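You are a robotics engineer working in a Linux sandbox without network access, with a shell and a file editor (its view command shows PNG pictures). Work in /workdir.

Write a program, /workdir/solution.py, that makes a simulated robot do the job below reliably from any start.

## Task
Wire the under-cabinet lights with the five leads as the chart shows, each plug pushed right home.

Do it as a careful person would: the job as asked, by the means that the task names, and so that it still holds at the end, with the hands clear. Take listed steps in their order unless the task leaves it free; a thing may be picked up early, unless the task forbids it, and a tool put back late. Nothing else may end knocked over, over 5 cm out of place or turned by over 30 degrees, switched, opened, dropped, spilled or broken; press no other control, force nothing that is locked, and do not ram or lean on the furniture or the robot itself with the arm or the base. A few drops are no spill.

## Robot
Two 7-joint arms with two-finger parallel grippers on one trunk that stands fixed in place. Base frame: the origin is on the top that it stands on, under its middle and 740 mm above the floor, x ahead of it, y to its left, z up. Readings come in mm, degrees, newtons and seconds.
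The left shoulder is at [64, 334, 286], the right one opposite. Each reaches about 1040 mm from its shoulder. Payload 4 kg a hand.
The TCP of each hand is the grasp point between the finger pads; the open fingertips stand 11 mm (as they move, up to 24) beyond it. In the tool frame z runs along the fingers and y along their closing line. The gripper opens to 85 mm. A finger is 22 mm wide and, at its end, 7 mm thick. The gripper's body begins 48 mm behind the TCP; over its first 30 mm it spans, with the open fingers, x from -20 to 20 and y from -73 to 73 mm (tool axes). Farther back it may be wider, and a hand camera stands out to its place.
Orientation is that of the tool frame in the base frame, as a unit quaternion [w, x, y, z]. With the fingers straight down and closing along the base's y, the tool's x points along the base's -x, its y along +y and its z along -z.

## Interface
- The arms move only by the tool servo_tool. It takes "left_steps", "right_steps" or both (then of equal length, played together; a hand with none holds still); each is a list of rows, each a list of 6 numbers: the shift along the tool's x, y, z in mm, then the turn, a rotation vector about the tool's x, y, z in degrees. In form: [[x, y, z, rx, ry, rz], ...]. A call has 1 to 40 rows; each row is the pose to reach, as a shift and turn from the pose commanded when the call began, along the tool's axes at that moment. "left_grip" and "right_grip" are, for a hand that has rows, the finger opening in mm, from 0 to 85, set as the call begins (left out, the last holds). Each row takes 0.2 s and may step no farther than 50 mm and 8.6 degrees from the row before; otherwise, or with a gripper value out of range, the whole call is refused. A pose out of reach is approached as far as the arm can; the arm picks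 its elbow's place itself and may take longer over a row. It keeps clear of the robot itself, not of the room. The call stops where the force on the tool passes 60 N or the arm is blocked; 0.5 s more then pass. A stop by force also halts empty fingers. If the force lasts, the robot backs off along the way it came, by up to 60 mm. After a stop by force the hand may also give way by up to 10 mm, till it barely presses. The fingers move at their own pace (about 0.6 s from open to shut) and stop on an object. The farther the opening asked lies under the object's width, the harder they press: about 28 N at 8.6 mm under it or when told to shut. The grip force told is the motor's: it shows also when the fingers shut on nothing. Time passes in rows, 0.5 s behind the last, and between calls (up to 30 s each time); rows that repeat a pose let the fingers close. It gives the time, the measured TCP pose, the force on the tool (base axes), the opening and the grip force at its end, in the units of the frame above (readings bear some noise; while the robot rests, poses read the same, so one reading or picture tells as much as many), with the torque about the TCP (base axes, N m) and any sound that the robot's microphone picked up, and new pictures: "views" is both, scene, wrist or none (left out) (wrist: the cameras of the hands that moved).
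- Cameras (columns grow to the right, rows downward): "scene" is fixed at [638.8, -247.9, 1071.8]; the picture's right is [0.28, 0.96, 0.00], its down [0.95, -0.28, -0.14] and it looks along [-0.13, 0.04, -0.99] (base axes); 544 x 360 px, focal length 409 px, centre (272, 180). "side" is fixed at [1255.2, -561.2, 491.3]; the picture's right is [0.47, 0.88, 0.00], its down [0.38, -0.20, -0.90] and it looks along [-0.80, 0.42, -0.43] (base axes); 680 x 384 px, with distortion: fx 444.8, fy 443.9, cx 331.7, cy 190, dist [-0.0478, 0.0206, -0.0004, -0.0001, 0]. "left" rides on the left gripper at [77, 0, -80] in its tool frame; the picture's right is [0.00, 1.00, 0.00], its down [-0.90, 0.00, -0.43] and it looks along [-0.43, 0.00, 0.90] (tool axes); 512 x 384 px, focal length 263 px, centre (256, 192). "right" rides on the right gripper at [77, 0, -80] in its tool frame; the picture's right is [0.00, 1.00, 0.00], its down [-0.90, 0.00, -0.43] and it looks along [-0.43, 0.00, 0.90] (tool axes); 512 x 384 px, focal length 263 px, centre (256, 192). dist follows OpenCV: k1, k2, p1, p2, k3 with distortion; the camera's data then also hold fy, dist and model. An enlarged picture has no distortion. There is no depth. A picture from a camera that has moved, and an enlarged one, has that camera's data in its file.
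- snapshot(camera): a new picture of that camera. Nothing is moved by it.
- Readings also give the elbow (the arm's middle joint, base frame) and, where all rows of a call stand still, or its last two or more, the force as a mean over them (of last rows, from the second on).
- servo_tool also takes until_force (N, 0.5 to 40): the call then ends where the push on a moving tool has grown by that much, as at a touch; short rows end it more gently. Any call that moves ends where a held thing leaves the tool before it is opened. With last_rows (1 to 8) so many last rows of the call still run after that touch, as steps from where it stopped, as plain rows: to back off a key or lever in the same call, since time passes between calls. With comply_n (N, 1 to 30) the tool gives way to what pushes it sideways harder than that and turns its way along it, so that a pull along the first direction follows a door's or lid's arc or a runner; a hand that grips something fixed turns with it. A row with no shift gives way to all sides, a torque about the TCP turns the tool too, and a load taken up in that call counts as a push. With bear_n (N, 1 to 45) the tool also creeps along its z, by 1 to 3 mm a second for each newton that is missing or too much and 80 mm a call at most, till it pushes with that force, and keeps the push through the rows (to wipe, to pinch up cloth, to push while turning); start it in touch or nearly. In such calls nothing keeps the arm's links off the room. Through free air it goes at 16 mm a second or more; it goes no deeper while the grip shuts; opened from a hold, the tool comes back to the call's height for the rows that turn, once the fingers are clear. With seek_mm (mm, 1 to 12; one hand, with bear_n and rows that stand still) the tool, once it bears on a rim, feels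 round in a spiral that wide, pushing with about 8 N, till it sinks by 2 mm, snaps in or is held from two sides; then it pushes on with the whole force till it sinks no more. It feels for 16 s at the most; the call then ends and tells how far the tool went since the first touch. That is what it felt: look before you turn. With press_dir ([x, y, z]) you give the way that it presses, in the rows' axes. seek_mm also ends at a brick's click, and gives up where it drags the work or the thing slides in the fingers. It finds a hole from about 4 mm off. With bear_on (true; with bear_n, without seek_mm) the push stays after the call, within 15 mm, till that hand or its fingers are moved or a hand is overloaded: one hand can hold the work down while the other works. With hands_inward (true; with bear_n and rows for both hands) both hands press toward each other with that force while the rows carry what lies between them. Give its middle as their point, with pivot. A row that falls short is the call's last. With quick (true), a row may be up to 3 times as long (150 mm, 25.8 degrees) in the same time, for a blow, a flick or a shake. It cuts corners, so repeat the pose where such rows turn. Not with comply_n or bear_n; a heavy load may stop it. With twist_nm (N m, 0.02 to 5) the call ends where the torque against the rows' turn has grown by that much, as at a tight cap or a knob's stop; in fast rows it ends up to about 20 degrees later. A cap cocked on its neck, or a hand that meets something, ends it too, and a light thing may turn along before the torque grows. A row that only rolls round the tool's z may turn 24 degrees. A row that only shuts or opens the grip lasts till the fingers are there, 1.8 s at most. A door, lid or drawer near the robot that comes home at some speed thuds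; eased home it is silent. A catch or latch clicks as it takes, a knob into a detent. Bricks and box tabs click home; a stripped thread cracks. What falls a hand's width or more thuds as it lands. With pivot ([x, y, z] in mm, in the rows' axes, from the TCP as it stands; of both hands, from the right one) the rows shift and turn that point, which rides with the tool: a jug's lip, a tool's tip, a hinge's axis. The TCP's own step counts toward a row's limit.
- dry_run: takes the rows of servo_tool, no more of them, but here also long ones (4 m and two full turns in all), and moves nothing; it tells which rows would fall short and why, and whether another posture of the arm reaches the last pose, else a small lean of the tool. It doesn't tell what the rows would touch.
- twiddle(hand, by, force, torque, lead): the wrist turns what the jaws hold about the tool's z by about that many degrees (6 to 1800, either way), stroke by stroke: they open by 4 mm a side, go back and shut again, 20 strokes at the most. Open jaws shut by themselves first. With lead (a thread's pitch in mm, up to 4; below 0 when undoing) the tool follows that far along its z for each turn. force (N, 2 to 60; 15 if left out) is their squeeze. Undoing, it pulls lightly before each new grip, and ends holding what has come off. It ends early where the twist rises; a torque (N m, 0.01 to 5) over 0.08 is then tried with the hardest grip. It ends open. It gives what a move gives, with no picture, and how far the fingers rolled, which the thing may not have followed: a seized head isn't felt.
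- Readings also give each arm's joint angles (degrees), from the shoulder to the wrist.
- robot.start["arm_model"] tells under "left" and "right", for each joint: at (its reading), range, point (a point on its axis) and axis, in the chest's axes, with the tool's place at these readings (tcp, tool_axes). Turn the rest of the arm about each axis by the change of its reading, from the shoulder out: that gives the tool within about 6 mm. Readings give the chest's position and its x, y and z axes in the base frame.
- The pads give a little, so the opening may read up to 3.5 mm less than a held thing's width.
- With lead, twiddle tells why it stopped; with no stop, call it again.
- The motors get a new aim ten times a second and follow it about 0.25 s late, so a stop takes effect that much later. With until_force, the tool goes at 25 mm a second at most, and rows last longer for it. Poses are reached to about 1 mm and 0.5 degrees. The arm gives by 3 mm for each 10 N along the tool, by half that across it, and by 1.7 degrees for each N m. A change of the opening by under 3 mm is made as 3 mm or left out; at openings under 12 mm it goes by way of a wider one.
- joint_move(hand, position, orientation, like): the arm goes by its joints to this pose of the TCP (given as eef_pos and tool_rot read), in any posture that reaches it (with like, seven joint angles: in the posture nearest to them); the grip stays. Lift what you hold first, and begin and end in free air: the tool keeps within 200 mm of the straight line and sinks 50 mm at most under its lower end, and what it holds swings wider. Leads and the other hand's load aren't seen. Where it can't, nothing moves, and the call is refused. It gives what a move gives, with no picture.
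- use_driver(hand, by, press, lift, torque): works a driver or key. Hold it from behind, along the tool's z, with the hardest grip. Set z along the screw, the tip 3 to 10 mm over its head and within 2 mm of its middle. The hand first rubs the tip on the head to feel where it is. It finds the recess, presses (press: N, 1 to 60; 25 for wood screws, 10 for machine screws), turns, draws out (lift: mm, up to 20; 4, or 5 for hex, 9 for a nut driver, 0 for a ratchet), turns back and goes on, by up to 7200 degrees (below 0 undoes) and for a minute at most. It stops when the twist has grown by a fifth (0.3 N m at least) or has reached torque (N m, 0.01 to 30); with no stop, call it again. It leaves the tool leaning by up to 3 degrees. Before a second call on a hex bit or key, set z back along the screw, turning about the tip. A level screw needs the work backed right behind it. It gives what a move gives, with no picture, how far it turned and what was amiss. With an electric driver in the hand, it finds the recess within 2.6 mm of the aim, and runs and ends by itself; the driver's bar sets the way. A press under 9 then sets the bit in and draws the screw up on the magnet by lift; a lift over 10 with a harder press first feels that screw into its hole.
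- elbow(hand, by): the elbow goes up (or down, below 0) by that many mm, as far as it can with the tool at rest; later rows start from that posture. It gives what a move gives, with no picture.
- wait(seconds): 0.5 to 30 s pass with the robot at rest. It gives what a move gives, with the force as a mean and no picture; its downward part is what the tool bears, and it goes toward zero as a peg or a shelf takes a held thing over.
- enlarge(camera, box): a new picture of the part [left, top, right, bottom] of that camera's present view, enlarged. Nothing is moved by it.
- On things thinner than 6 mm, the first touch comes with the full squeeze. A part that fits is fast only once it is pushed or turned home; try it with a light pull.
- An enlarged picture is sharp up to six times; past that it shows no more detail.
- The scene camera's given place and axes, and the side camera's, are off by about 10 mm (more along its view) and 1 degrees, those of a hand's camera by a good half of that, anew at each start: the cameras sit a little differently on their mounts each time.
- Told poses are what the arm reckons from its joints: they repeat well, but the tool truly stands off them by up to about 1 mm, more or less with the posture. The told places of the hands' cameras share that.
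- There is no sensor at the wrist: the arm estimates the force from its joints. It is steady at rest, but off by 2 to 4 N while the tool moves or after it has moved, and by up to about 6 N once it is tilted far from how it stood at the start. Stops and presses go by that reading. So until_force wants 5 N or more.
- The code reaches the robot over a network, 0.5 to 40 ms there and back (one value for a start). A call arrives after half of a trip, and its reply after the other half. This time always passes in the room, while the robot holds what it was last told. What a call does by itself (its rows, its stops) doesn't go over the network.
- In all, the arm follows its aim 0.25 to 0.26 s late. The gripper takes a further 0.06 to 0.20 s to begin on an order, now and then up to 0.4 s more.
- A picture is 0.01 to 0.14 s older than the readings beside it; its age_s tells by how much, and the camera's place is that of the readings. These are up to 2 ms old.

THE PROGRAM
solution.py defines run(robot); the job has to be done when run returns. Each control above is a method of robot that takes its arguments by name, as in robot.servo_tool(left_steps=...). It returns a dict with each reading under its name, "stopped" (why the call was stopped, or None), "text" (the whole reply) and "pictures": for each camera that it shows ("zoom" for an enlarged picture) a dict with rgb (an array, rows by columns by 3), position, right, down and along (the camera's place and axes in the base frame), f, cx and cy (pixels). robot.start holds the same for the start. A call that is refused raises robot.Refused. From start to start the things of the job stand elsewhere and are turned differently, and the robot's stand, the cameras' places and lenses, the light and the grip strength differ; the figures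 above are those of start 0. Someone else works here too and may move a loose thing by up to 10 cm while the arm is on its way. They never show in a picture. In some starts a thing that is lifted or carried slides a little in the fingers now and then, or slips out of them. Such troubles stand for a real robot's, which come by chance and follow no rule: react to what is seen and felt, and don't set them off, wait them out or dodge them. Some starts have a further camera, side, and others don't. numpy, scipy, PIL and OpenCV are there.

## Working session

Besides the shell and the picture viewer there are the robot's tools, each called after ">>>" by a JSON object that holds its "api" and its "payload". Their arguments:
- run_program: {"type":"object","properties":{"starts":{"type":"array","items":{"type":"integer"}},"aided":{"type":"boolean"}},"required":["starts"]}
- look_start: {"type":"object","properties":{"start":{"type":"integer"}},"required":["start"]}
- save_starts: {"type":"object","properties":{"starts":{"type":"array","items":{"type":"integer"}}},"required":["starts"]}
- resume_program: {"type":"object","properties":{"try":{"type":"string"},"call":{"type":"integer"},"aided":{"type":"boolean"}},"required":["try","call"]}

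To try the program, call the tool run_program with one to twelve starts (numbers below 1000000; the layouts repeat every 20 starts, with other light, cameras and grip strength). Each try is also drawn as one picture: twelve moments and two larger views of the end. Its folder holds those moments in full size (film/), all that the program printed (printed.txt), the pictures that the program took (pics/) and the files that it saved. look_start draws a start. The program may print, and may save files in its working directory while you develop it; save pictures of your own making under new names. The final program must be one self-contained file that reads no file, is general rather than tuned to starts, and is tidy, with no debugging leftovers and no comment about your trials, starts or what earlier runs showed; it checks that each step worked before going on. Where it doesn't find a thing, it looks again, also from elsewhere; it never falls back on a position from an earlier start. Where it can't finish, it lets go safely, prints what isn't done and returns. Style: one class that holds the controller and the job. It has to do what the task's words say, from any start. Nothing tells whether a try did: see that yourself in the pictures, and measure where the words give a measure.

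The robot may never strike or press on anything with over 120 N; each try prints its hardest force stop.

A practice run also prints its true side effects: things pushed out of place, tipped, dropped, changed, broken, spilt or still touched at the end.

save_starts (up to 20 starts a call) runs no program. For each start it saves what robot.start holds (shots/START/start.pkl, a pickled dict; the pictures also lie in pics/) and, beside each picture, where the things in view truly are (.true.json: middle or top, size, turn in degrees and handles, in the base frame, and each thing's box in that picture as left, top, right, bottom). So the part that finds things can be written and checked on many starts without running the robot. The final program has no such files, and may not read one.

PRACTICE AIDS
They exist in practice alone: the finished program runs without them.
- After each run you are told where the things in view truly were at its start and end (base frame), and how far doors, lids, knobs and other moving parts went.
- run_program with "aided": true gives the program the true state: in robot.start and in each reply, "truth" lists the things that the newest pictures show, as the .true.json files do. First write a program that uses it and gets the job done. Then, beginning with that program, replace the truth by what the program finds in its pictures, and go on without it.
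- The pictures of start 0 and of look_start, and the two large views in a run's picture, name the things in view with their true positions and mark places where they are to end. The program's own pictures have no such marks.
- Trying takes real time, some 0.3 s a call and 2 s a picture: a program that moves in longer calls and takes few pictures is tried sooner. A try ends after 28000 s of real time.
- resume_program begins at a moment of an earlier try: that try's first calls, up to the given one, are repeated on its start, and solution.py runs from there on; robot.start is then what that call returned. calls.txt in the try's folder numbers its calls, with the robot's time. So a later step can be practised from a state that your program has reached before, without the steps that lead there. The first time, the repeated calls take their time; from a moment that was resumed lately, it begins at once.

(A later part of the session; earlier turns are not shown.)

```bash
cd /workdir; mkdir -p dev; cat > dev/base.py <<'EOF'
import numpy as np, cv2, pickle, time
from scipy.spatial.transform import Rotation as Rot

def q2R(q): return Rot.from_quat([q[1],q[2],q[3],q[0]]).as_matrix()
def R2q(R):
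    q=Rot.from_matrix(R).as_quat(); return [float(q[3]),float(q[0]),float(q[1]),float(q[2])]
def rv(v): return Rot.from_rotvec(np.radians(v)).as_matrix()
def down(yaw, pitch=0, roll=0):
    """camera looks toward heading yaw; pitch>0 leans the fingers forward"""
    R0=np.diag([-1.,1,-1])
    return rv([0,0,yaw])@rv([roll,0,0])@rv([0,-pitch,0])@R0
class Dev:
    def __init__(s,robot):
        s.r=robot; s.last=robot.start; s.n=0
    def pose(s,h): return np.array(s.last[h+'_eef_pos'],float), q2R(s.last[h+'_tool_rot'])
    def go(s,h,p,R=None,step=40,turn=8,grip=None,hold=0,**kw):
        p0,R0=s.pose(h)
        if R is None: R=R0
        d=R0.T@(np.array(p,float)-p0); w=np.degrees(Rot.from_matrix(R0.T@R).as_rotvec())
        n=int(max(1,np.ceil(np.linalg.norm(d)/step),np.ceil(np.linalg.norm(w)/turn)))
        rows=[list(np.r_[d,w]*(i+1)/n) for i in range(n)]
        rows+= [rows[-1]]*hold
        a={h+'_steps':[[float(x) for x in r] for r in rows]}
        if grip is not None: a[h+'_grip']=grip
        s.last=s.r.servo_tool(**a,**kw)
        p1,R1=s.pose(h)
        print('go',np.round(p,1),'->',p1,'ang',np.round(np.degrees(Rot.from_matrix(R1.T@R).magnitude()),2),'F',s.last[h+'_wrist_force'],'T',s.last[h+'_wrist_torque'],'w',s.last[h+'_gripper_width'],s.last[h+'_finger_force'],'stop',s.last['stopped'],s.last[h+'_joint angles'])
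        return s.last
    def save(s,name,r):
        pickle.dump({k:v for k,v in r.items()},open(name+'.pkl','wb'))
EOF
cat dev/base.py > solution.py; cat >> solution.py <<'EOF'
def run(robot):
    D=Dev(robot); h='right'
    D.go('left',[350,150,420],down(0))
    D.go(h,[440,-250,200],down(90))
    for i,x in enumerate([300,450,600]):
        r=D.go(h,[x,-170,150],down(90),views='wrist'); D.save(f'a{i}',r)
    print(r['text'])
    r=D.go(h,[585,-170,60],down(90),views='wrist'); D.save('b',r)
    r=robot.enlarge(camera=h,box=[128,60,384,252]); D.save('bz',r); print(r['text']); print({k:(v if k!='rgb' else v.shape) for k,v in r['pictures']['zoom'].items()})
    r=robot.enlarge(camera=h,box=[128,150,384,342]); D.save('bz2',r)
    r=D.go(h,[585,-190,60],down(0),views='wrist'); D.save('c',r)
    r=robot.enlarge(camera=h,box=[200,100,400,250]); D.save('cz',r)
    r=D.go(h,[585,-190,80],down(90))
    r=D.go(h,[450,-190,80],down(90,40),views='wrist'); D.save('d',r)
    r=robot.enlarge(camera=h,box=[128,100,384,292]); D.save('dz',r)
    r=robot.enlarge(camera='scene',box=[200,60,470,320]); D.save('sz',r);print({k:(v if k!='rgb' else v.shape) for k,v in r['pictures']['zoom'].items()})
    r=D.go(h,[450,-190,80],down(90,0),grip=13,hold=5,views='wrist'); D.save('e',r)
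EOF
```

```text
(no output)
```

>>> {"api": "run_program", "payload": {"starts": [0], "aided": true}}

```text
start 0: the program ran to its end; ended at 21 s after 15 calls; force stops 0; side effects: none; picture: runs/003_start0/film.png
truly, at the start (base frame, mm): red lead middle [216.0, -248.0, 3.0]; red plug middle [199.0, -158.0, 7.0], turned -6.0 degrees; red plug middle [251.0, -163.0, 7.0], turned -6.0 degrees; black lead middle [395.0, -314.0, 3.0]; black plug middle [412.0, -224.0, 7.0], turned -27.0 degrees; black plug middle [458.0, -248.0, 7.0], turned -27.0 degrees; white lead middle [538.0, -254.0, 3.0]; white plug middle [562.0, -152.0, 7.0], turned -28.0 degrees; white plug middle [608.0, -177.0, 7.0], turned -28.0 degrees; white lead middle [627.0, -351.0, 3.0]; white plug middle [595.0, -252.0, 7.0], turned 3.0 degrees; white plug middle [647.0, -249.0, 7.0], turned 3.0 degrees; white lead middle [726.0, -380.0, 2.0]; white plug middle [760.0, -281.0, 7.0], turned -34.0 degrees; white plug middle [803.0, -310.0, 7.0], turned -34.0 degrees; wiring chart middle [555.0, 297.0, 133.0], turned -3.0 degrees
truly, at the end (base frame, mm): red lead middle [216.0, -248.0, 3.0]; red plug middle [199.0, -158.0, 7.0], turned -6.0 degrees; red plug middle [251.0, -163.0, 7.0], turned -6.0 degrees; black lead middle [395.0, -314.0, 3.0]; black plug middle [412.0, -224.0, 7.0], turned -27.0 degrees; black plug middle [458.0, -248.0, 7.0], turned -27.0 degrees; white lead middle [538.0, -254.0, 3.0]; white plug middle [562.0, -152.0, 7.0], turned -28.0 degrees; white plug middle [608.0, -177.0, 7.0], turned -28.0 degrees; white lead middle [627.0, -351.0, 3.0]; white plug middle [595.0, -252.0, 7.0], turned 3.0 degrees; white plug middle [647.0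, -249.0, 7.0], turned 3.0 degrees; white lead middle [726.0, -380.0, 2.0]; white plug middle [760.0, -281.0, 7.0], turned -34.0 degrees; white plug middle [803.0, -310.0, 7.0], turned -34.0 degrees; wiring chart middle [555.0, 297.0, 133.0], turned -3.0 degrees
0.7, -116.4]
go [ 450 -170  150] -> [ 451.5 -169.8  149.5] ang 0.18 F [-1.2, 1.3, -3.1] T [-0.4, -0.23, 0.19] w 85.2 0.0 stop None [37.4, 26.8, 21.6, 105.1, -12.4, 50.7, -100.1]
go [ 600 -170  150] -> [ 599.3 -169.8  150.1] ang 0.3 F [-3.3, -1.6, -2.0] T [0.24, -0.61, 0.11] w 85.2 0.1 stop None [27.5, 42.9, 20.8, 74.6, -15.4, 65.6, -95.4]
time: 9.5
left_eef_pos: [350.2, 149.8, 420.5]
left_tool_rot: [0.001, 0.001, 1.0, 0.001]
left_wrist_force: [-0.1, 0.9, 1.1]
left_wrist_torque: [-0.01, -0.05, -0.07]
left_gripper_width: 85.2
left_finger_force: 0.0
left_joint angles: [33.5, 3.8, 2.0, 81.8, -0.1, 94.4, 148.6]
left_elbow: [85.9, 318.9, 705.9]
right_eef_pos: [599.3, -169.8, 150.1]
right_tool_rot: [-0.002, -0.706, 0.708, 0.001]
right_wrist_force: [-3.3, -1.6, -2.0]
right_wrist_torque: [0.24, -0.61, 0.11]
right_gripper_width: 85.2
right_finger_force: 0.1
right_joint angles: [27.5, 42.9, 20.8, 74.6, -15.4, 65.6, -95.4]
right_elbow: [318.0, -201.9, 593.2]
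right joints allow a turn about the tool's z of: [100.0, -320.0]
chest position: [-0.1, 0.1, 285.8]
chest axes: [[1.0, 0.0, 0.0], [0.0, 1.0, 0.0], [0.0, 0.0, 1.0]]
go [ 585 -170   60] -> [ 585.2 -170.1   60.1] ang 0.62 F [-0.5, -0.9, -0.5] T [0.07, 0.09, 0.26] w 85.2 0.1 stop None [27.3, 47.6, 18.6, 84.1, -18.0, 50.8, -92.6]
2.00 times; it has an f, cx and cy of its own
{'position': array([ 585. , -248.8,  139.8]), 'right': array([-1.    , -0.0068, -0.0069]), 'down': array([-0.009 ,  0.9004,  0.435 ]), 'along': array([ 0.0032,  0.4351, -0.9004]), 'f': 525.1, 'cx': 256.0, 'cy': 264.0, 'age_s': 0.018, 'rgb': (384, 512, 3)}
go [ 585 -190   60] -> [ 585.4 -189.9   60.4] ang 0.28 F [-1.1, -1.5, -1.0] T [0.09, -0.1, 0.03] w 85.2 0.0 stop None [37.7, 52.0, 41.6, 85.1, -38.0, 57.7, -166.4]
go [ 585 -190   80] -> [ 585.2 -189.7   80.5] ang 0.36 F [-2.3, -1.2, -3.4] T [0.3, -0.32, 0.02] w 85.2 0.0 stop None [26.1, 45.5, 19.8, 84.3, -17.9, 53.2, -90.9]
go [ 450 -190   80] -> [ 449.9 -189.5   79.4] ang 0.43 F [3.2, -0.9, -2.3] T [0.07, 0.43, 0.48] w 85.2 0.1 stop None [-20.3, 41.8, -16.7, 116.4, -48.3, 39.2, -40.6]
{'position': array([ 638.8, -247.9, 1071.8]), 'right': array([0.2805, 0.9599, 0.    ]), 'down': array([ 0.9506, -0.2778, -0.1386]), 'along': array([-0.133 ,  0.0389, -0.9904]), 'f': 566.0, 'cx': 184.8, 'cy': 166.2, 'age_s': 0.116, 'rgb': (360, 544, 3)}
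go [ 450 -190   80] -> [ 449.9 -190.3   80.2] ang 0.36 F [-1.6, -2.5, -2.7] T [0.42, -0.08, 0.09] w 12.8 0.1 stop None [31.0, 32.8, 16.5, 111.3, -15.0, 37.9, -95.3]
```

```bash
cd /workdir; ls runs/003_start0 runs/003_start0/pics; cat runs/003_start0/calls.txt | cut -c1-200; cd runs/003_start0/pics; python3 -c "
import cv2,glob,numpy as np
f=sorted(glob.glob('*.png')); print(f)
f=[x for x in f if not x.startswith('000')]
ims=[cv2.resize(cv2.imread(x),(512,384)) for x in f]
while len(ims)%3: ims.append(ims[0]*0)
cv2.imwrite('/workdir/v/a.png',np.vstack([np.hstack(ims[i:i+3]) for i in range(0,len(ims),3)]))"
```

```text
runs/003_start0:
a0.pkl
a1.pkl
a2.pkl
b.pkl
bz.pkl
bz2.pkl
c.pkl
calls.txt
cz.pkl
d.pkl
dz.pkl
e.pkl
film
film.png
pics
printed.txt
solution.py
sz.pkl

runs/003_start0/pics:
000_left.json
000_left.png
000_right.json
000_right.png
000_scene.json
000_scene.png
000_side.json
000_side.png
004_right.json
004_right.png
005_right.json
005_right.png
006_right.json
006_right.png
007_right.json
007_right.png
009_zoom.json
009_zoom.png
010_zoom.json
010_zoom.png
011_right.json
011_right.png
012_zoom.json
012_zoom.png
015_right.json
015_right.png
016_zoom.json
016_zoom.png
017_zoom.json
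017_zoom.png
018_right.json
018_right.png
1 2.5 s servo_tool
2 5.4 s servo_tool
3 6.9 s servo_tool
4 8.2 s servo_tool
5 9.5 s servo_tool
6 10.6 s servo_tool
7 10.6 s enlarge
8 10.7 s enlarge
9 13.6 s servo_tool
10 13.6 s enlarge
11 16.5 s servo_tool
12 18.1 s servo_tool
13 18.1 s enlarge
14 18.1 s enlarge
15 20.6 s servo_tool
['000_left.png', '000_right.png', '000_scene.png', '000_side.png', '004_right.png', '005_right.png', '006_right.png', '007_right.png', '009_zoom.png', '010_zoom.png', '011_right.png', '012_zoom.png', '015_right.png', '016_zoom.png', '017_zoom.png', '018_right.png']
```

View /workdir/v/a.png

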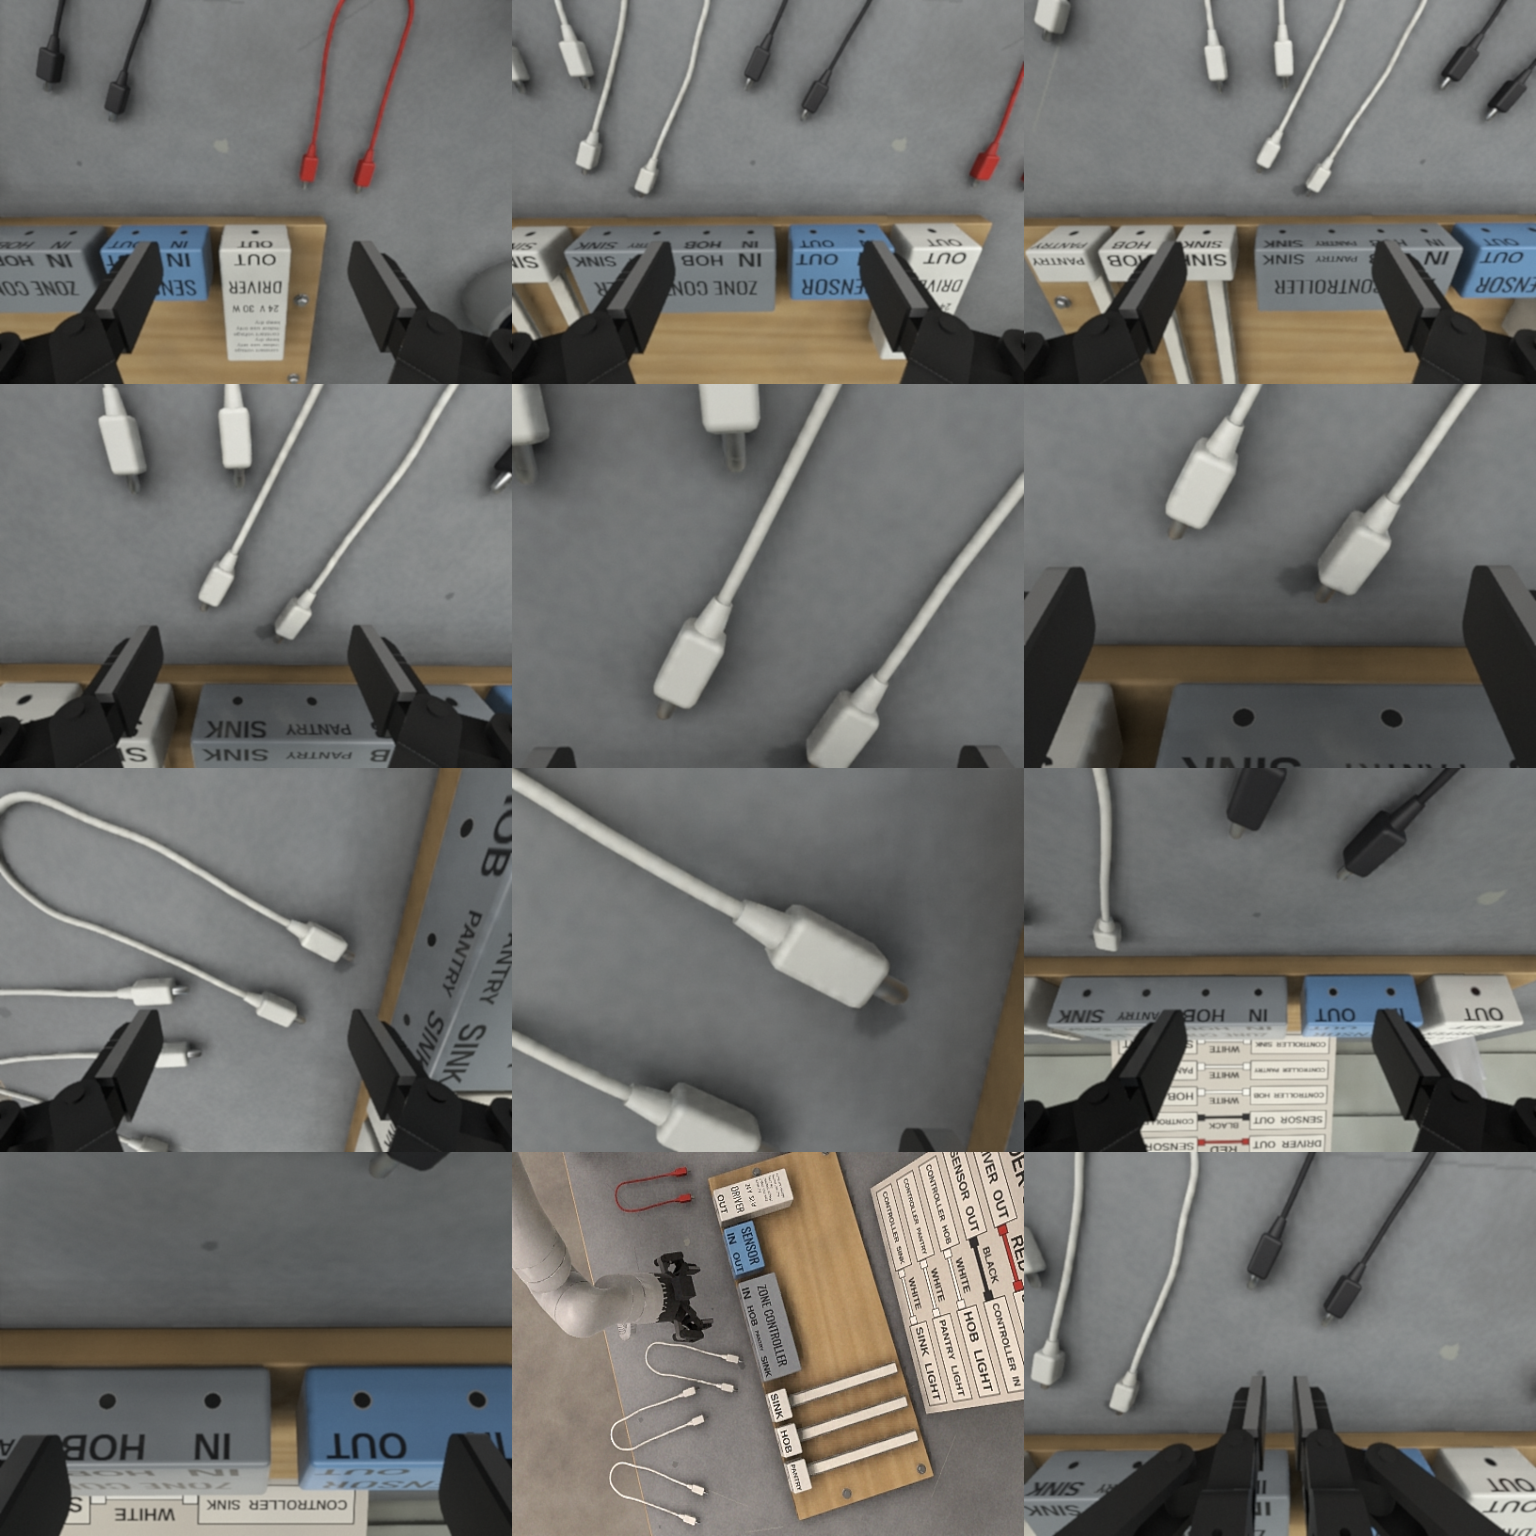

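```bash
cd /workdir; cat dev/base.py > solution.py; cat >> solution.py <<'EOF'
def run(robot):
    D=Dev(robot); h='right'
    D.go('left',[350,150,420],down(0))
    D.go(h,[440,-250,200],down(90))
    V=[([300,-150,110],down(90,10)),([380,-140,90],down(70,20)),([450,-100,140],down(110,0)),([520,-150,70],down(90,10)),([600,-150,110],down(60,20)),
       ([680,-150,80],down(90,10)),([760,-150,110],down(90,10,0)),([700,-120,200],down(90,0)),([450,-120,200],down(90,0)),([520,-120,300],down(90,0)),([520,-150,100],down(120,25)),([400,-150,70],down(90,10))]
    for i,(p,R) in enumerate(V):
        if p[0]>700: R=rv([0,-15,0])@R
        r=D.go(h,p,R,hold=2,views='wrist'); D.save(f'a{i}',r)
    # table touch with the fingers at plug width
    D.go(h,[330,-220,50],down(90),grip=13,hold=3)
    D.go(h,[330,-220,30],down(90),hold=2)
    r=D.go(h,[330,-220,15],down(90),step=1,until_force=6)
    print(r['text'])
    D.go(h,[330,-220,50],down(90),grip=35,hold=3)
    D.go(h,[330,-220,30],down(90),hold=2)
    r=D.go(h,[330,-220,10],down(90),step=1,until_force=6)
    D.go(h,[330,-220,50],down(90),grip=85,hold=3)
    for g in (85,60,40,30,20,13,8,0):
        r=D.go(h,[330,-220,50],down(90),grip=g,hold=4,views='wrist'); D.save(f'g{g}',r)
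EOF
```

```text
(no output)
```

>>> {"api": "run_program", "payload": {"starts": [0]}}

```text
start 0: the program ran to its end; ended at 51 s after 29 calls; force stops 0; side effects: none; picture: runs/004_start0/film.png
truly, at the start (base frame, mm): red lead middle [216.0, -248.0, 3.0]; red plug middle [199.0, -158.0, 7.0], turned -6.0 degrees; red plug middle [251.0, -163.0, 7.0], turned -6.0 degrees; black lead middle [395.0, -314.0, 3.0]; black plug middle [412.0, -224.0, 7.0], turned -27.0 degrees; black plug middle [458.0, -248.0, 7.0], turned -27.0 degrees; white lead middle [538.0, -254.0, 3.0]; white plug middle [562.0, -152.0, 7.0], turned -28.0 degrees; white plug middle [608.0, -177.0, 7.0], turned -28.0 degrees; white lead middle [627.0, -351.0, 3.0]; white plug middle [595.0, -252.0, 7.0], turned 3.0 degrees; white plug middle [647.0, -249.0, 7.0], turned 3.0 degrees; white lead middle [726.0, -380.0, 2.0]; white plug middle [760.0, -281.0, 7.0], turned -34.0 degrees; white plug middle [803.0, -310.0, 7.0], turned -34.0 degrees; wiring chart middle [555.0, 297.0, 133.0], turned -3.0 degrees
truly, at the end (base frame, mm): red lead middle [216.0, -248.0, 3.0]; red plug middle [199.0, -158.0, 7.0], turned -6.0 degrees; red plug middle [251.0, -163.0, 7.0], turned -6.0 degrees; black lead middle [395.0, -314.0, 3.0]; black plug middle [412.0, -224.0, 7.0], turned -27.0 degrees; black plug middle [458.0, -248.0, 7.0], turned -27.0 degrees; white lead middle [538.0, -254.0, 3.0]; white plug middle [562.0, -152.0, 7.0], turned -28.0 degrees; white plug middle [608.0, -177.0, 7.0], turned -28.0 degrees; white lead middle [627.0, -351.0, 3.0]; white plug middle [595.0, -252.0, 7.0], turned 3.0 degrees; white plug middle [647.0, -249.0, 7.0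], turned 3.0 degrees; white lead middle [726.0, -380.0, 2.0]; white plug middle [760.0, -281.0, 7.0], turned -34.0 degrees; white plug middle [803.0, -310.0, 7.0], turned -34.0 degrees; wiring chart middle [555.0, 297.0, 133.0], turned -3.0 degrees
 13.3, -85.5]
right_elbow: [259.9, -223.1, 641.0]
right joints allow a turn about the tool's z of: [140.0, -360.0]
chest position: [-0.1, 0.1, 285.8]
chest axes: [[1.0, 0.0, 0.0], [0.0, 1.0, 0.0], [0.0, 0.0, 1.0]]
stopped in row 9 (right hand): the force on the tool changed by as much as was asked; the commanded pose now lies on the row's line, as far along as the tool got
go [ 330 -220   50] -> [ 330.  -219.9   50.3] ang 0.48 F [-0.9, -2.4, -3.0] T [0.37, -0.1, -0.04] w 34.8 0.0 stop None [34.8, 28.0, 16.7, 134.8, -22.9, 19.8, -88.7]
go [ 330 -220   30] -> [ 330.3 -220.    29.6] ang 0.23 F [-1.8, -1.1, 0.2] T [0.14, -0.38, -0.02] w 34.8 0.1 stop None [30.5, 31.5, 11.8, 135.7, -25.9, 14.7, -85.2]
go [ 330 -220   10] -> [ 330.6 -220.3   23.4] ang 0.23 F [-1.9, -0.7, -2.6] T [0.07, -0.28, -0.07] w 34.8 0.1 stop stopped in row 11 (right hand): the force on the tool changed by as much as was asked; the commanded pose now lies on the row's line, as far along as the tool got [29.6, 32.7, 10.6, 135.8, -26.6, 13.3, -84.6]
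go [ 330 -220   50] -> [ 329.5 -219.9   49.9] ang 0.2 F [-2.0, -1.7, -3.3] T [0.02, -0.25, -0.04] w 85.2 0.0 stop None [34.5, 27.9, 16.4, 135.2, -23.8, 19.3, -87.2]
go [ 330 -220   50] -> [ 330.  -220.2   49.9] ang 0.36 F [0.2, 0.2, -1.7] T [-0.29, 0.06, -0.04] w 85.2 0.1 stop None [35.1, 28.1, 17.1, 134.9, -23.6, 19.7, -87.9]
go [ 330 -220   50] -> [ 330.1 -220.2   49.7] ang 0.23 F [0.1, -0.5, -1.5] T [-0.17, 0.06, -0.07] w 60.0 0.0 stop None [35.0, 28.0, 16.9, 134.9, -23.4, 19.7, -87.6]
go [ 330 -220   50] -> [ 330.  -219.7   50. ] ang 0.2 F [-0.2, 0.4, -1.7] T [-0.2, 0.02, 0.06] w 40.0 0.0 stop None [34.6, 27.9, 16.6, 135.1, -23.8, 19.5, -87.4]
go [ 330 -220   50] -> [ 330.  -219.7   50. ] ang 0.2 F [-0.3, 0.3, -1.7] T [-0.2, 0.02, 0.06] w 30.0 0.0 stop None [34.6, 27.9, 16.6, 135.0, -23.8, 19.5, -87.4]
go [ 330 -220   50] -> [ 330.  -219.7   50. ] ang 0.2 F [-0.2, 0.3, -1.7] T [-0.2, 0.02, 0.06] w 20.0 0.0 stop None [34.6, 27.9, 16.6, 135.1, -23.8, 19.5, -87.4]
go [ 330 -220   50] -> [ 329.8 -220.7   50. ] ang 0.62 F [1.5, 0.3, -1.9] T [-0.12, 0.35, 0.05] w 13.2 0.0 stop None [33.9, 28.0, 16.3, 134.8, -23.6, 20.1, -86.6]
go [ 330 -220   50] -> [ 330.8 -219.6   50.3] ang 0.23 F [-0.7, -2.3, -3.3] T [0.26, -0.04, 0.09] w 8.0 0.1 stop None [35.2, 28.0, 17.1, 134.8, -23.5, 19.9, -87.8]
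go [ 330 -220   50] -> [ 329.4 -220.4   50.3] ang 0.23 F [0.1, -2.6, -2.1] T [0.34, 0.07, 0.09] w 0.0 21.3 stop None [35.1, 27.9, 17.0, 135.1, -23.5, 19.7, -87.7]
```

```bash
cd /workdir; cat $(ls -d runs/* | tail -1)/printed.txt
```

```text
go [350 150 420] -> [350.3 149.8 420.6] ang 0.16 F [-0.1, 0.7, 1.3] T [0.02, -0.05, -0.07] w 85.2 0.1 stop None [33.5, 3.8, 2.0, 81.7, -0.1, 94.5, 148.6]
go [ 440 -250  200] -> [ 440.1 -250.1  199.8] ang 0.23 F [-1.9, -3.4, -3.1] T [0.31, -0.4, 0.11] w 85.2 0.1 stop None [32.3, 18.7, 26.9, 107.1, -10.0, 56.7, -91.0]
go [ 300 -150  110] -> [ 300.  -150.2  109.6] ang 0.12 F [-1.0, -2.4, -2.1] T [0.28, -0.12, 0.12] w 85.2 0.1 stop None [39.1, 16.3, 14.2, 135.1, -29.0, 27.5, -90.1]
go [ 380 -140   90] -> [ 380.2 -139.7   90.4] ang 0.19 F [-2.8, -1.4, -2.6] T [-0.06, -0.32, 0.11] w 85.2 0.0 stop None [19.5, 24.1, 2.4, 132.4, -57.8, 19.8, -73.0]
go [ 450 -100  140] -> [ 450.4 -100.6  140.3] ang 0.44 F [-1.3, -1.3, -2.4] T [0.06, -0.05, 0.16] w 85.2 0.0 stop None [46.0, 31.2, 23.2, 99.9, -14.9, 52.3, -86.8]
go [ 520 -150   70] -> [ 520.5 -149.1   69.7] ang 0.17 F [0.0, -2.7, -1.9] T [0.53, 0.14, 0.1] w 85.2 0.1 stop None [27.1, 40.4, 18.4, 99.4, -32.1, 43.9, -79.4]
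go [ 600 -150  110] -> [ 600.  -150.   110.5] ang 0.28 F [-1.4, -3.4, -2.6] T [0.34, -0.06, -0.11] w 85.2 0.1 stop None [23.5, 39.6, 21.2, 94.6, -44.7, 43.5, -96.0]
go [ 680 -150   80] -> [ 679.8 -150.    80. ] ang 0.12 F [1.4, -1.7, -1.5] T [0.05, 0.33, 0.01] w 85.2 0.0 stop None [20.3, 56.8, 20.8, 60.2, -30.0, 66.2, -86.2]
go [ 760 -150  110] -> [ 760.  -149.7  109.9] ang 0.13 F [-0.5, -0.9, -3.4] T [0.08, -0.2, 0.1] w 85.2 0.1 stop None [20.3, 55.8, 21.3, 58.5, -30.9, 54.2, -83.9]
go [ 700 -120  200] -> [ 700.  -119.4  199.9] ang 0.34 F [-1.2, -2.0, -0.1] T [0.19, -0.06, 0.16] w 85.2 0.1 stop None [21.1, 58.3, 11.8, 31.3, -9.9, 90.7, -104.9]
go [ 450 -120  200] -> [ 449.3 -121.3  201.2] ang 0.16 F [-0.8, -1.1, -1.0] T [0.17, 0.0, 0.12] w 85.2 0.0 stop None [36.6, 24.0, 12.3, 96.9, -5.9, 59.7, -112.4]
go [ 520 -120  300] -> [ 521.  -119.9  299.8] ang 0.18 F [-3.6, -1.1, -2.0] T [0.04, -0.55, -0.13] w 85.2 0.1 stop None [32.2, 27.8, 13.5, 71.6, -6.4, 81.3, -109.2]
go [ 520 -150  100] -> [ 519.  -150.4  100.1] ang 0.38 F [0.1, 0.0, -3.6] T [0.02, 0.35, 0.2] w 85.2 0.2 stop None [5.5, 44.3, -2.8, 86.9, -23.9, 61.4, -53.9]
go [ 400 -150   70] -> [ 399.8 -149.5   69.8] ang 0.3 F [0.5, -1.2, -2.9] T [0.04, 0.17, 0.24] w 85.2 0.1 stop None [25.9, 30.0, 7.7, 121.5, -29.1, 28.3, -83.8]
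go [ 330 -220   50] -> [ 331.  -220.9   50.8] ang 0.23 F [-2.1, 0.3, -2.9] T [0.04, -0.34, 0.16] w 12.8 0.0 stop None [34.2, 27.9, 16.2, 134.8, -22.2, 19.8, -88.7]
go [ 330 -220   30] -> [ 329.1 -220.2   29.9] ang 0.3 F [-2.5, -2.6, -2.2] T [0.51, -0.37, 0.24] w 12.8 0.1 stop None [31.3, 31.5, 12.3, 135.7, -25.0, 14.9, -86.5]
go [ 330 -220   15] -> [ 329.5 -219.6   24.5] ang 0.36 F [-1.8, -2.2, -3.1] T [0.37, -0.34, 0.22] w 12.8 0.0 stop stopped in row 9 (right hand): the force on the tool changed by as much as was asked; the commanded pose now lies on the row's line, as far along as the tool got [29.6, 32.4, 10.4, 135.9, -25.9, 13.3, -85.5]
time: 32.3
left_eef_pos: [350.2, 149.8, 420.5]
left_tool_rot: [0.0, 0.001, 1.0, 0.001]
left_wrist_force: [-0.2, 0.5, 1.1]
left_wrist_torque: [0.05, -0.05, -0.07]
left_gripper_width: 85.2
left_finger_force: 0.2
left_joint angles: [33.4, 3.8, 2.0, 81.8, -0.1, 94.4, 148.6]
left_elbow: [86.1, 319.0, 706.0]
right_eef_pos: [329.5, -219.6, 24.5]
right_tool_rot: [-0.002, 0.708, -0.706, -0.002]
right_wrist_force: [-1.8, -2.2, -3.1]
right_wrist_torque: [0.37, -0.34, 0.22]
right_gripper_width: 12.8
right_finger_force: 0.0
right_joint angles: [29.6, 32.4, 10.4, 135.9, -25.9, 13.3, -85.5]
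right_elbow: [259.9, -223.1, 641.0]
right joints allow a turn about the tool's z of: [140.0, -360.0]
chest position: [-0.1, 0.1, 285.8]
chest axes: [[1.0, 0.0, 0.0], [0.0, 1.0, 0.0], [0.0, 0.0, 1.0]]
stopped in row 9 (right hand): the force on the tool changed by as much as was asked; the commanded pose now lies on the row's line, as far along as the tool got
go [ 330 -220   50] -> [ 330.  -219.9   50.3] ang 0.48 F [-0.9, -2.4, -3.0] T [0.37, -0.1, -0.04] w 34.8 0.0 stop None [34.8, 28.0, 16.7, 134.8, -22.9, 19.8, -88.7]
go [ 330 -220   30] -> [ 330.3 -220.    29.6] ang 0.23 F [-1.8, -1.1, 0.2] T [0.14, -0.38, -0.02] w 34.8 0.1 stop None [30.5, 31.5, 11.8, 135.7, -25.9, 14.7, -85.2]
go [ 330 -220   10] -> [ 330.6 -220.3   23.4] ang 0.23 F [-1.9, -0.7, -2.6] T [0.07, -0.28, -0.07] w 34.8 0.1 stop stopped in row 11 (right hand): the force on the tool changed by as much as was asked; the commanded pose now lies on the row's line, as far along as the tool got [29.6, 32.7, 10.6, 135.8, -26.6, 13.3, -84.6]
go [ 330 -220   50] -> [ 329.5 -219.9   49.9] ang 0.2 F [-2.0, -1.7, -3.3] T [0.02, -0.25, -0.04] w 85.2 0.0 stop None [34.5, 27.9, 16.4, 135.2, -23.8, 19.3, -87.2]
go [ 330 -220   50] -> [ 330.  -220.2   49.9] ang 0.36 F [0.2, 0.2, -1.7] T [-0.29, 0.06, -0.04] w 85.2 0.1 stop None [35.1, 28.1, 17.1, 134.9, -23.6, 19.7, -87.9]
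go [ 330 -220   50] -> [ 330.1 -220.2   49.7] ang 0.23 F [0.1, -0.5, -1.5] T [-0.17, 0.06, -0.07] w 60.0 0.0 stop None [35.0, 28.0, 16.9, 134.9, -23.4, 19.7, -87.6]
go [ 330 -220   50] -> [ 330.  -219.7   50. ] ang 0.2 F [-0.2, 0.4, -1.7] T [-0.2, 0.02, 0.06] w 40.0 0.0 stop None [34.6, 27.9, 16.6, 135.1, -23.8, 19.5, -87.4]
go [ 330 -220   50] -> [ 330.  -219.7   50. ] ang 0.2 F [-0.3, 0.3, -1.7] T [-0.2, 0.02, 0.06] w 30.0 0.0 stop None [34.6, 27.9, 16.6, 135.0, -23.8, 19.5, -87.4]
go [ 330 -220   50] -> [ 330.  -219.7   50. ] ang 0.2 F [-0.2, 0.3, -1.7] T [-0.2, 0.02, 0.06] w 20.0 0.0 stop None [34.6, 27.9, 16.6, 135.1, -23.8, 19.5, -87.4]
go [ 330 -220   50] -> [ 329.8 -220.7   50. ] ang 0.62 F [1.5, 0.3, -1.9] T [-0.12, 0.35, 0.05] w 13.2 0.0 stop None [33.9, 28.0, 16.3, 134.8, -23.6, 20.1, -86.6]
go [ 330 -220   50] -> [ 330.8 -219.6   50.3] ang 0.23 F [-0.7, -2.3, -3.3] T [0.26, -0.04, 0.09] w 8.0 0.1 stop None [35.2, 28.0, 17.1, 134.8, -23.5, 19.9, -87.8]
go [ 330 -220   50] -> [ 329.4 -220.4   50.3] ang 0.23 F [0.1, -2.6, -2.1] T [0.34, 0.07, 0.09] w 0.0 21.3 stop None [35.1, 27.9, 17.0, 135.1, -23.5, 19.7, -87.7]
```

```bash
cd /workdir; cat > dev/sheet.py <<'EOF'
import cv2,glob,sys,numpy as np
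def sheet(files,out,cols=3,size=(512,384),label=True):
    ims=[]
    for x in files:
        im=cv2.resize(cv2.imread(x) if isinstance(x,str) else x,size,interpolation=cv2.INTER_AREA)
        if label and isinstance(x,str): cv2.putText(im,x.split('/')[-1][:-4],(3,14),0,0.5,(0,255,255),1)
        ims.append(im)
    while len(ims)%cols: ims.append(ims[0]*0)
    cv2.imwrite(out,np.vstack([np.hstack(ims[i:i+cols]) for i in range(0,len(ims),cols)]))
if __name__=='__main__':
    cols=int(sys.argv[1]); w=int(sys.argv[2])
    sheet(sys.argv[3:],'/workdir/v/a.png',cols,(w,w*3//4))
EOF
python3 dev/sheet.py 3 512 $(ls runs/004_start0/pics/*_right.png | sed -n 2,13p)
```

```text
(no output)
```

View /workdir/v/a.png

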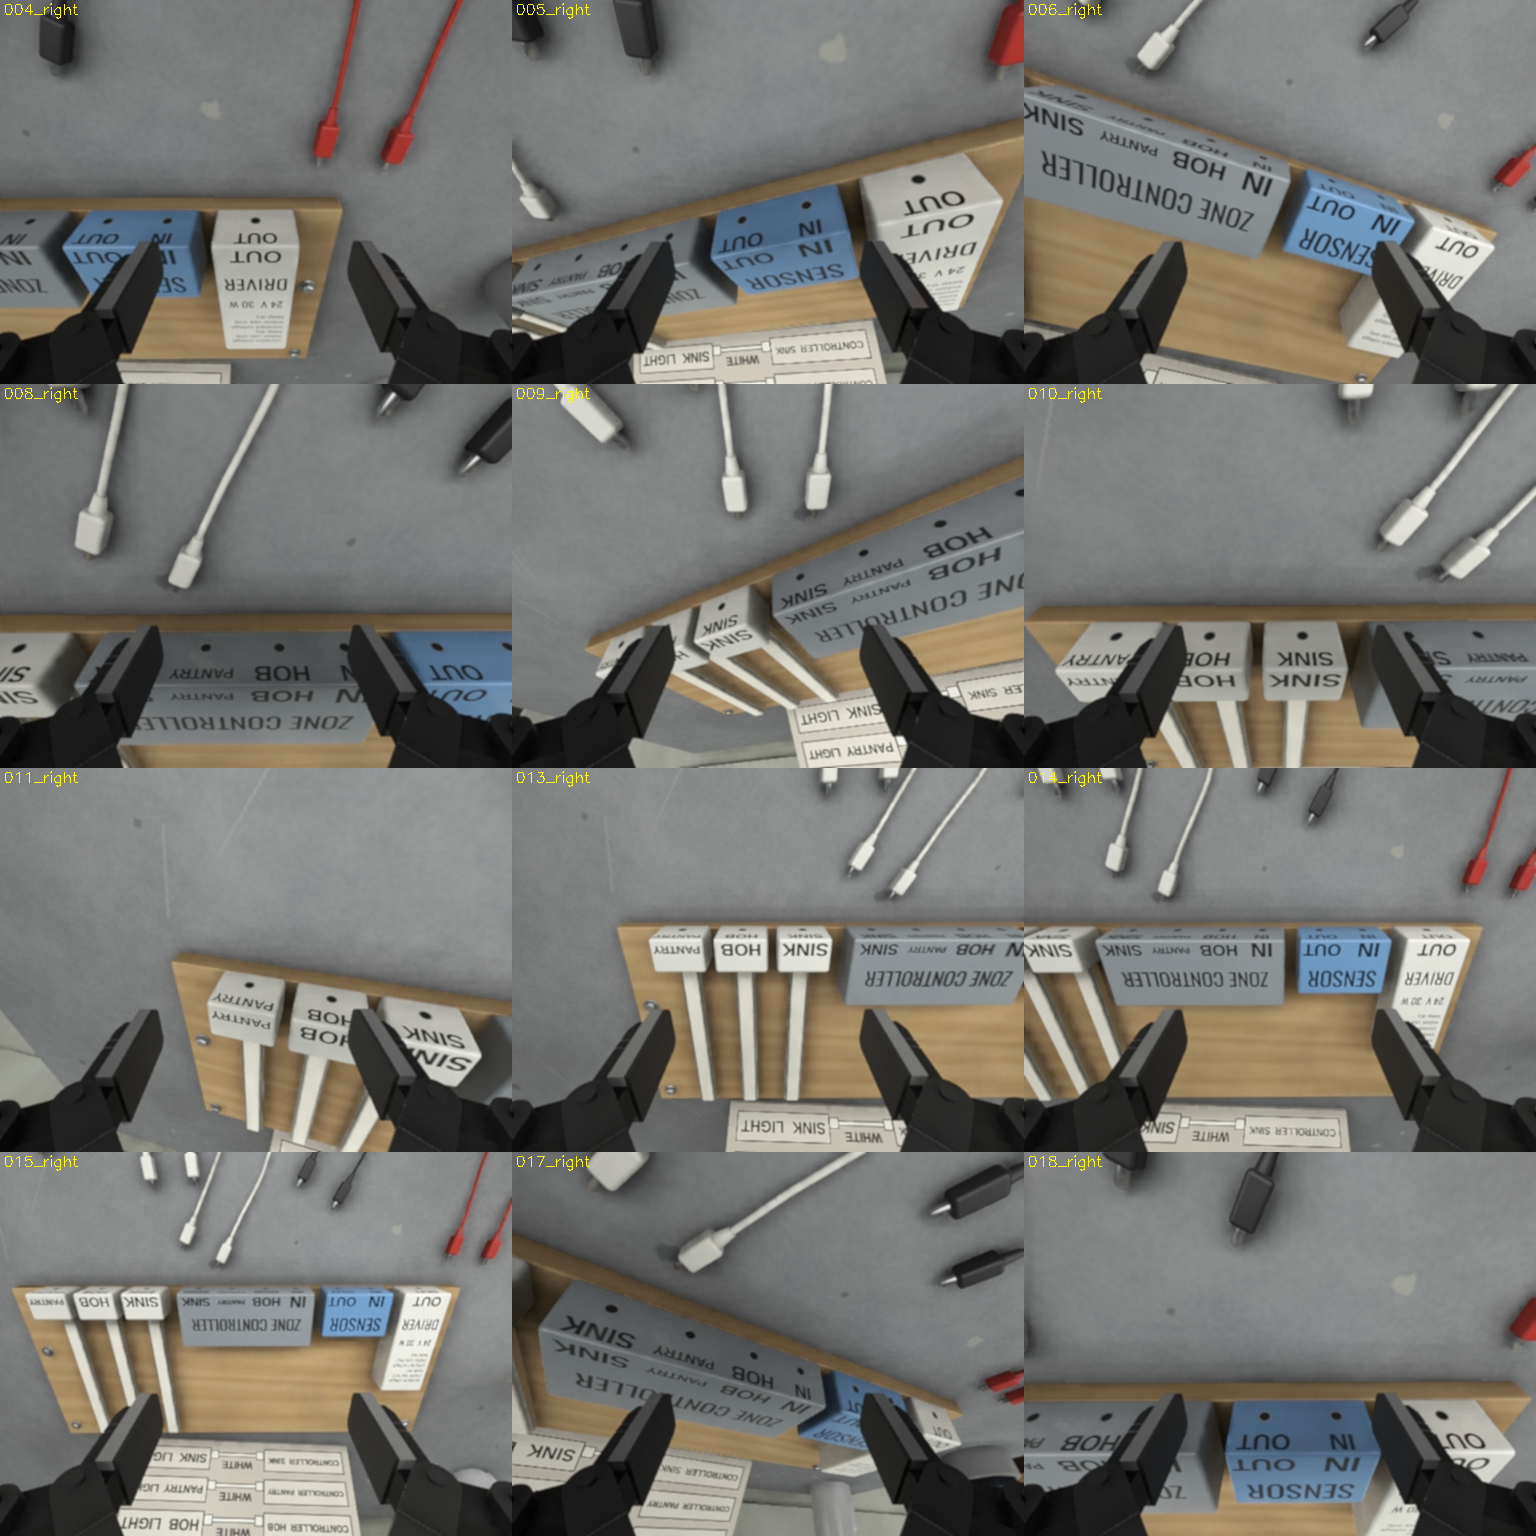

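```bash
cd /workdir; cat > dev/ba0.py <<'EOF'
import pickle,numpy as np,cv2
from scipy.optimize import least_squares
from scipy.spatial.transform import Rotation as Rot
obs={0:{0:(255,220),1:(167,221),2:(109,221),3:(30,222)},
1:{0:(406,179),1:(294,205),2:(230,220),4:(112,248),5:(67,258),6:(26,267)},
3:{5:(206,264),4:(279,264),2:(436,264)},
4:{4:(428,140),5:(351,169),6:(288,193),7:(208,223)},
5:{9:(92,253),8:(186,252),7:(278,252),5:(454,251)},
6:{9:(249,217),8:(331,231),7:(425,247)},
10:{6:(99,157),5:(178,183),4:(241,203),3:(289,219)},
11:{5:(12,266),4:(82,265),2:(240,264),1:(312,264),0:(419,264)}}
P={i:pickle.load(open(f'runs/004_start0/a{i}.pkl','rb'))['pictures']['right'] for i in range(12)}
O=[]
for i,d in obs.items():
    g=P[i]['rgb'].astype(float).mean(2)
    for k,(x,y) in d.items():
        for _ in range(3):
            xi,yi=int(round(x)),int(round(y))
            w=g[yi-8:yi+9,xi-9:xi+10]; bg=np.median(w); lo=w.min()
            m=np.clip((bg*0.8+lo*0.2-w),0,None); yy,xx=np.mgrid[yi-8:yi+9,xi-9:xi+10]
            x,y=(m*xx).sum()/m.sum(),(m*yy).sum()/m.sum()
        O.append((i,k,x+.5,y+.5))
def cam(p,e):
    R=np.array([p['right'],p['down'],p['along']]).T
    return p['position']+R@e[:3], R@Rot.from_rotvec(np.radians(e[3:6])).as_matrix(), p['f']*(1+e[6])
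def res(x,fw):
    e=x[:7]; S=x[7:].reshape(-1,3); r=[]
    for i,k,u,v in O:
        C,R,f=cam(P[i],e); q=(S[k]-C)@R
        r+=[f*q[0]/q[2]+256-u,f*q[1]/q[2]+192-v]
    return np.r_[r,e[6]*fw]
x0=np.r_[np.zeros(7),np.array([[300+k*50,-90,30] for k in range(10)]).ravel()]
np.set_printoptions(precision=2,suppress=True,linewidth=150)
for fw in (1e4,1):
    s=least_squares(res,x0,args=(fw,)); print(s.x[:7],s.x[6]); S=s.x[7:].reshape(-1,3); print(S); print(np.diff(S[:,0]),S[:,0]-S[0,0]); print(s.fun, s.fun.std())
    pickle.dump(s.x,open(f'dev/ba0_{fw}.pkl','wb'))
EOF
python3 dev/ba0.py
```

```text
[-0.85  1.08 -2.43 -0.48  0.32  0.12 -0.  ] -1.0232084054546419e-07
[[ 300.09 -110.63   33.25]
 [ 364.97 -110.4    33.08]
 [ 408.97 -110.27   33.02]
 [ 465.92 -110.48   33.16]
 [ 505.89 -110.36   33.08]
 [ 550.94 -110.18   32.94]
 [ 595.8  -110.17   32.87]
 [ 664.96 -110.28   33.03]
 [ 724.92 -110.74   33.61]
 [ 784.69 -110.67   33.56]]
[64.88 44.01 56.94 39.97 45.06 44.86 69.16 59.95 59.78] [  0.    64.88 108.88 165.83 205.8  250.86 295.71 364.88 424.83 484.61]
[ 0.07 -0.02  0.11  0.01  0.16  0.06  0.   -0.02 -0.1  -0.13 -0.16 -0.11 -0.23 -0.06 -0.25 -0.14 -0.15 -0.11 -0.07 -0.18  0.12 -0.19  0.2  -0.29
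  0.01 -0.11  0.06  0.2  -0.04  0.22  0.15  0.09 -0.04  0.32 -0.03 -0.11 -0.03 -0.09  0.27 -0.3   0.23 -0.15  0.01  0.13  0.01  0.11 -0.17  0.06
 -0.07 -0.   -0.34 -0.04 -0.2   0.01 -0.01  0.02  0.19  0.19  0.11  0.17  0.04  0.17  0.04  0.14  0.02  0.17 -0.  ] 0.1445209551372299
[-0.91  1.09 -1.44 -0.44  0.34  0.12 -0.01] -0.005651245569761061
[[ 300.09 -110.67   33.13]
 [ 364.97 -110.47   32.98]
 [ 408.97 -110.34   32.92]
 [ 465.93 -110.56   33.08]
 [ 505.88 -110.39   32.95]
 [ 550.91 -110.22   32.83]
 [ 595.72 -110.33   32.88]
 [ 664.95 -110.34   32.92]
 [ 724.9  -110.79   33.5 ]
 [ 784.74 -110.63   33.36]]
[64.87 44.01 56.96 39.95 45.03 44.81 69.24 59.95 59.83] [  0.    64.87 108.88 165.84 205.79 250.82 295.62 364.86 424.81 484.64]
[ 0.04 -0.01  0.13  0.01  0.21  0.05  0.   -0.03 -0.07 -0.15 -0.19 -0.12 -0.28 -0.07 -0.18 -0.17 -0.03 -0.15 -0.06 -0.17  0.15 -0.18  0.21 -0.27
  0.02 -0.1   0.04  0.18 -0.06  0.21  0.14  0.09 -0.05  0.31 -0.03 -0.11 -0.03 -0.09  0.28 -0.3   0.19 -0.15  0.01  0.14  0.01  0.1  -0.17  0.06
 -0.06 -0.   -0.27 -0.05 -0.18  0.   -0.01  0.03  0.08  0.22  0.05  0.19  0.03  0.18  0.05  0.15  0.    0.18 -0.01] 0.14148817883176512
```

```bash
cd /workdir; cat > dev/rect0.py <<'EOF'
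import pickle,numpy as np,cv2
from scipy.spatial.transform import Rotation as Rot
e=pickle.load(open('dev/ba0_10000.0.pkl','rb'))[:7]
def cam(p):
    R=np.array([p['right'],p['down'],p['along']]).T
    return p['position']+R@e[:3], R@Rot.from_rotvec(np.radians(e[3:6])).as_matrix()
def rect(p,o,a,b,w,h,res):
    C,R=cam(p); jj,ii=np.meshgrid(np.arange(int(w/res))*res,np.arange(int(h/res))*res)
    X=np.array(o)+jj[...,None]*np.array(a)+ii[...,None]*np.array(b); q=(X-C)@R
    return cv2.remap(p['rgb'][...,::-1],(p['f']*q[...,0]/q[...,2]+p['cx']-.5).astype('f4'),(p['f']*q[...,1]/q[...,2]+p['cy']-.5).astype('f4'),cv2.INTER_CUBIC)
def tri(obs):
    A=np.zeros((3,3));b=np.zeros(3)
    for p,u,v in obs:
        C,R=cam(p); d=R@np.array([(u+.5-p['cx'])/p['f'],(v+.5-p['cy'])/p['f'],1]); d/=np.linalg.norm(d); M=np.eye(3)-np.outer(d,d); A+=M;b+=M@C
    return np.linalg.solve(A,b)
P={i:pickle.load(open(f'runs/004_start0/a{i}.pkl','rb'))['pictures']['right'] for i in range(12)}
if __name__=='__main__':
    ims=[rect(P[i],[250,-110.4,65],[1,0,0],[0,0,-1],600,70,0.4) for i in (0,11,3,5)]
    ims+=[rect(P[i],[250,130,58],[1,0,0],[0,-1,0],600,260,0.4) for i in (9,)]
    cv2.imwrite('v/a.png',np.vstack(ims))
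    print('driver top front corners',tri([(P[0],299,249),(P[1],490,201)]),tri([(P[0],212,249),(P[1],361,238)]))
    print('board corner',tri([(P[0],343,209),(P[11],506,247),(P[2],466,228)]))
EOF
python3 dev/rect0.py
```

```text
driver top front corners [ 270.15835571 -105.67195072   55.99402609] [ 330.83261869 -105.39851228   59.42227728]
board corner [ 231.25884365 -107.09335046   14.57394177]
```

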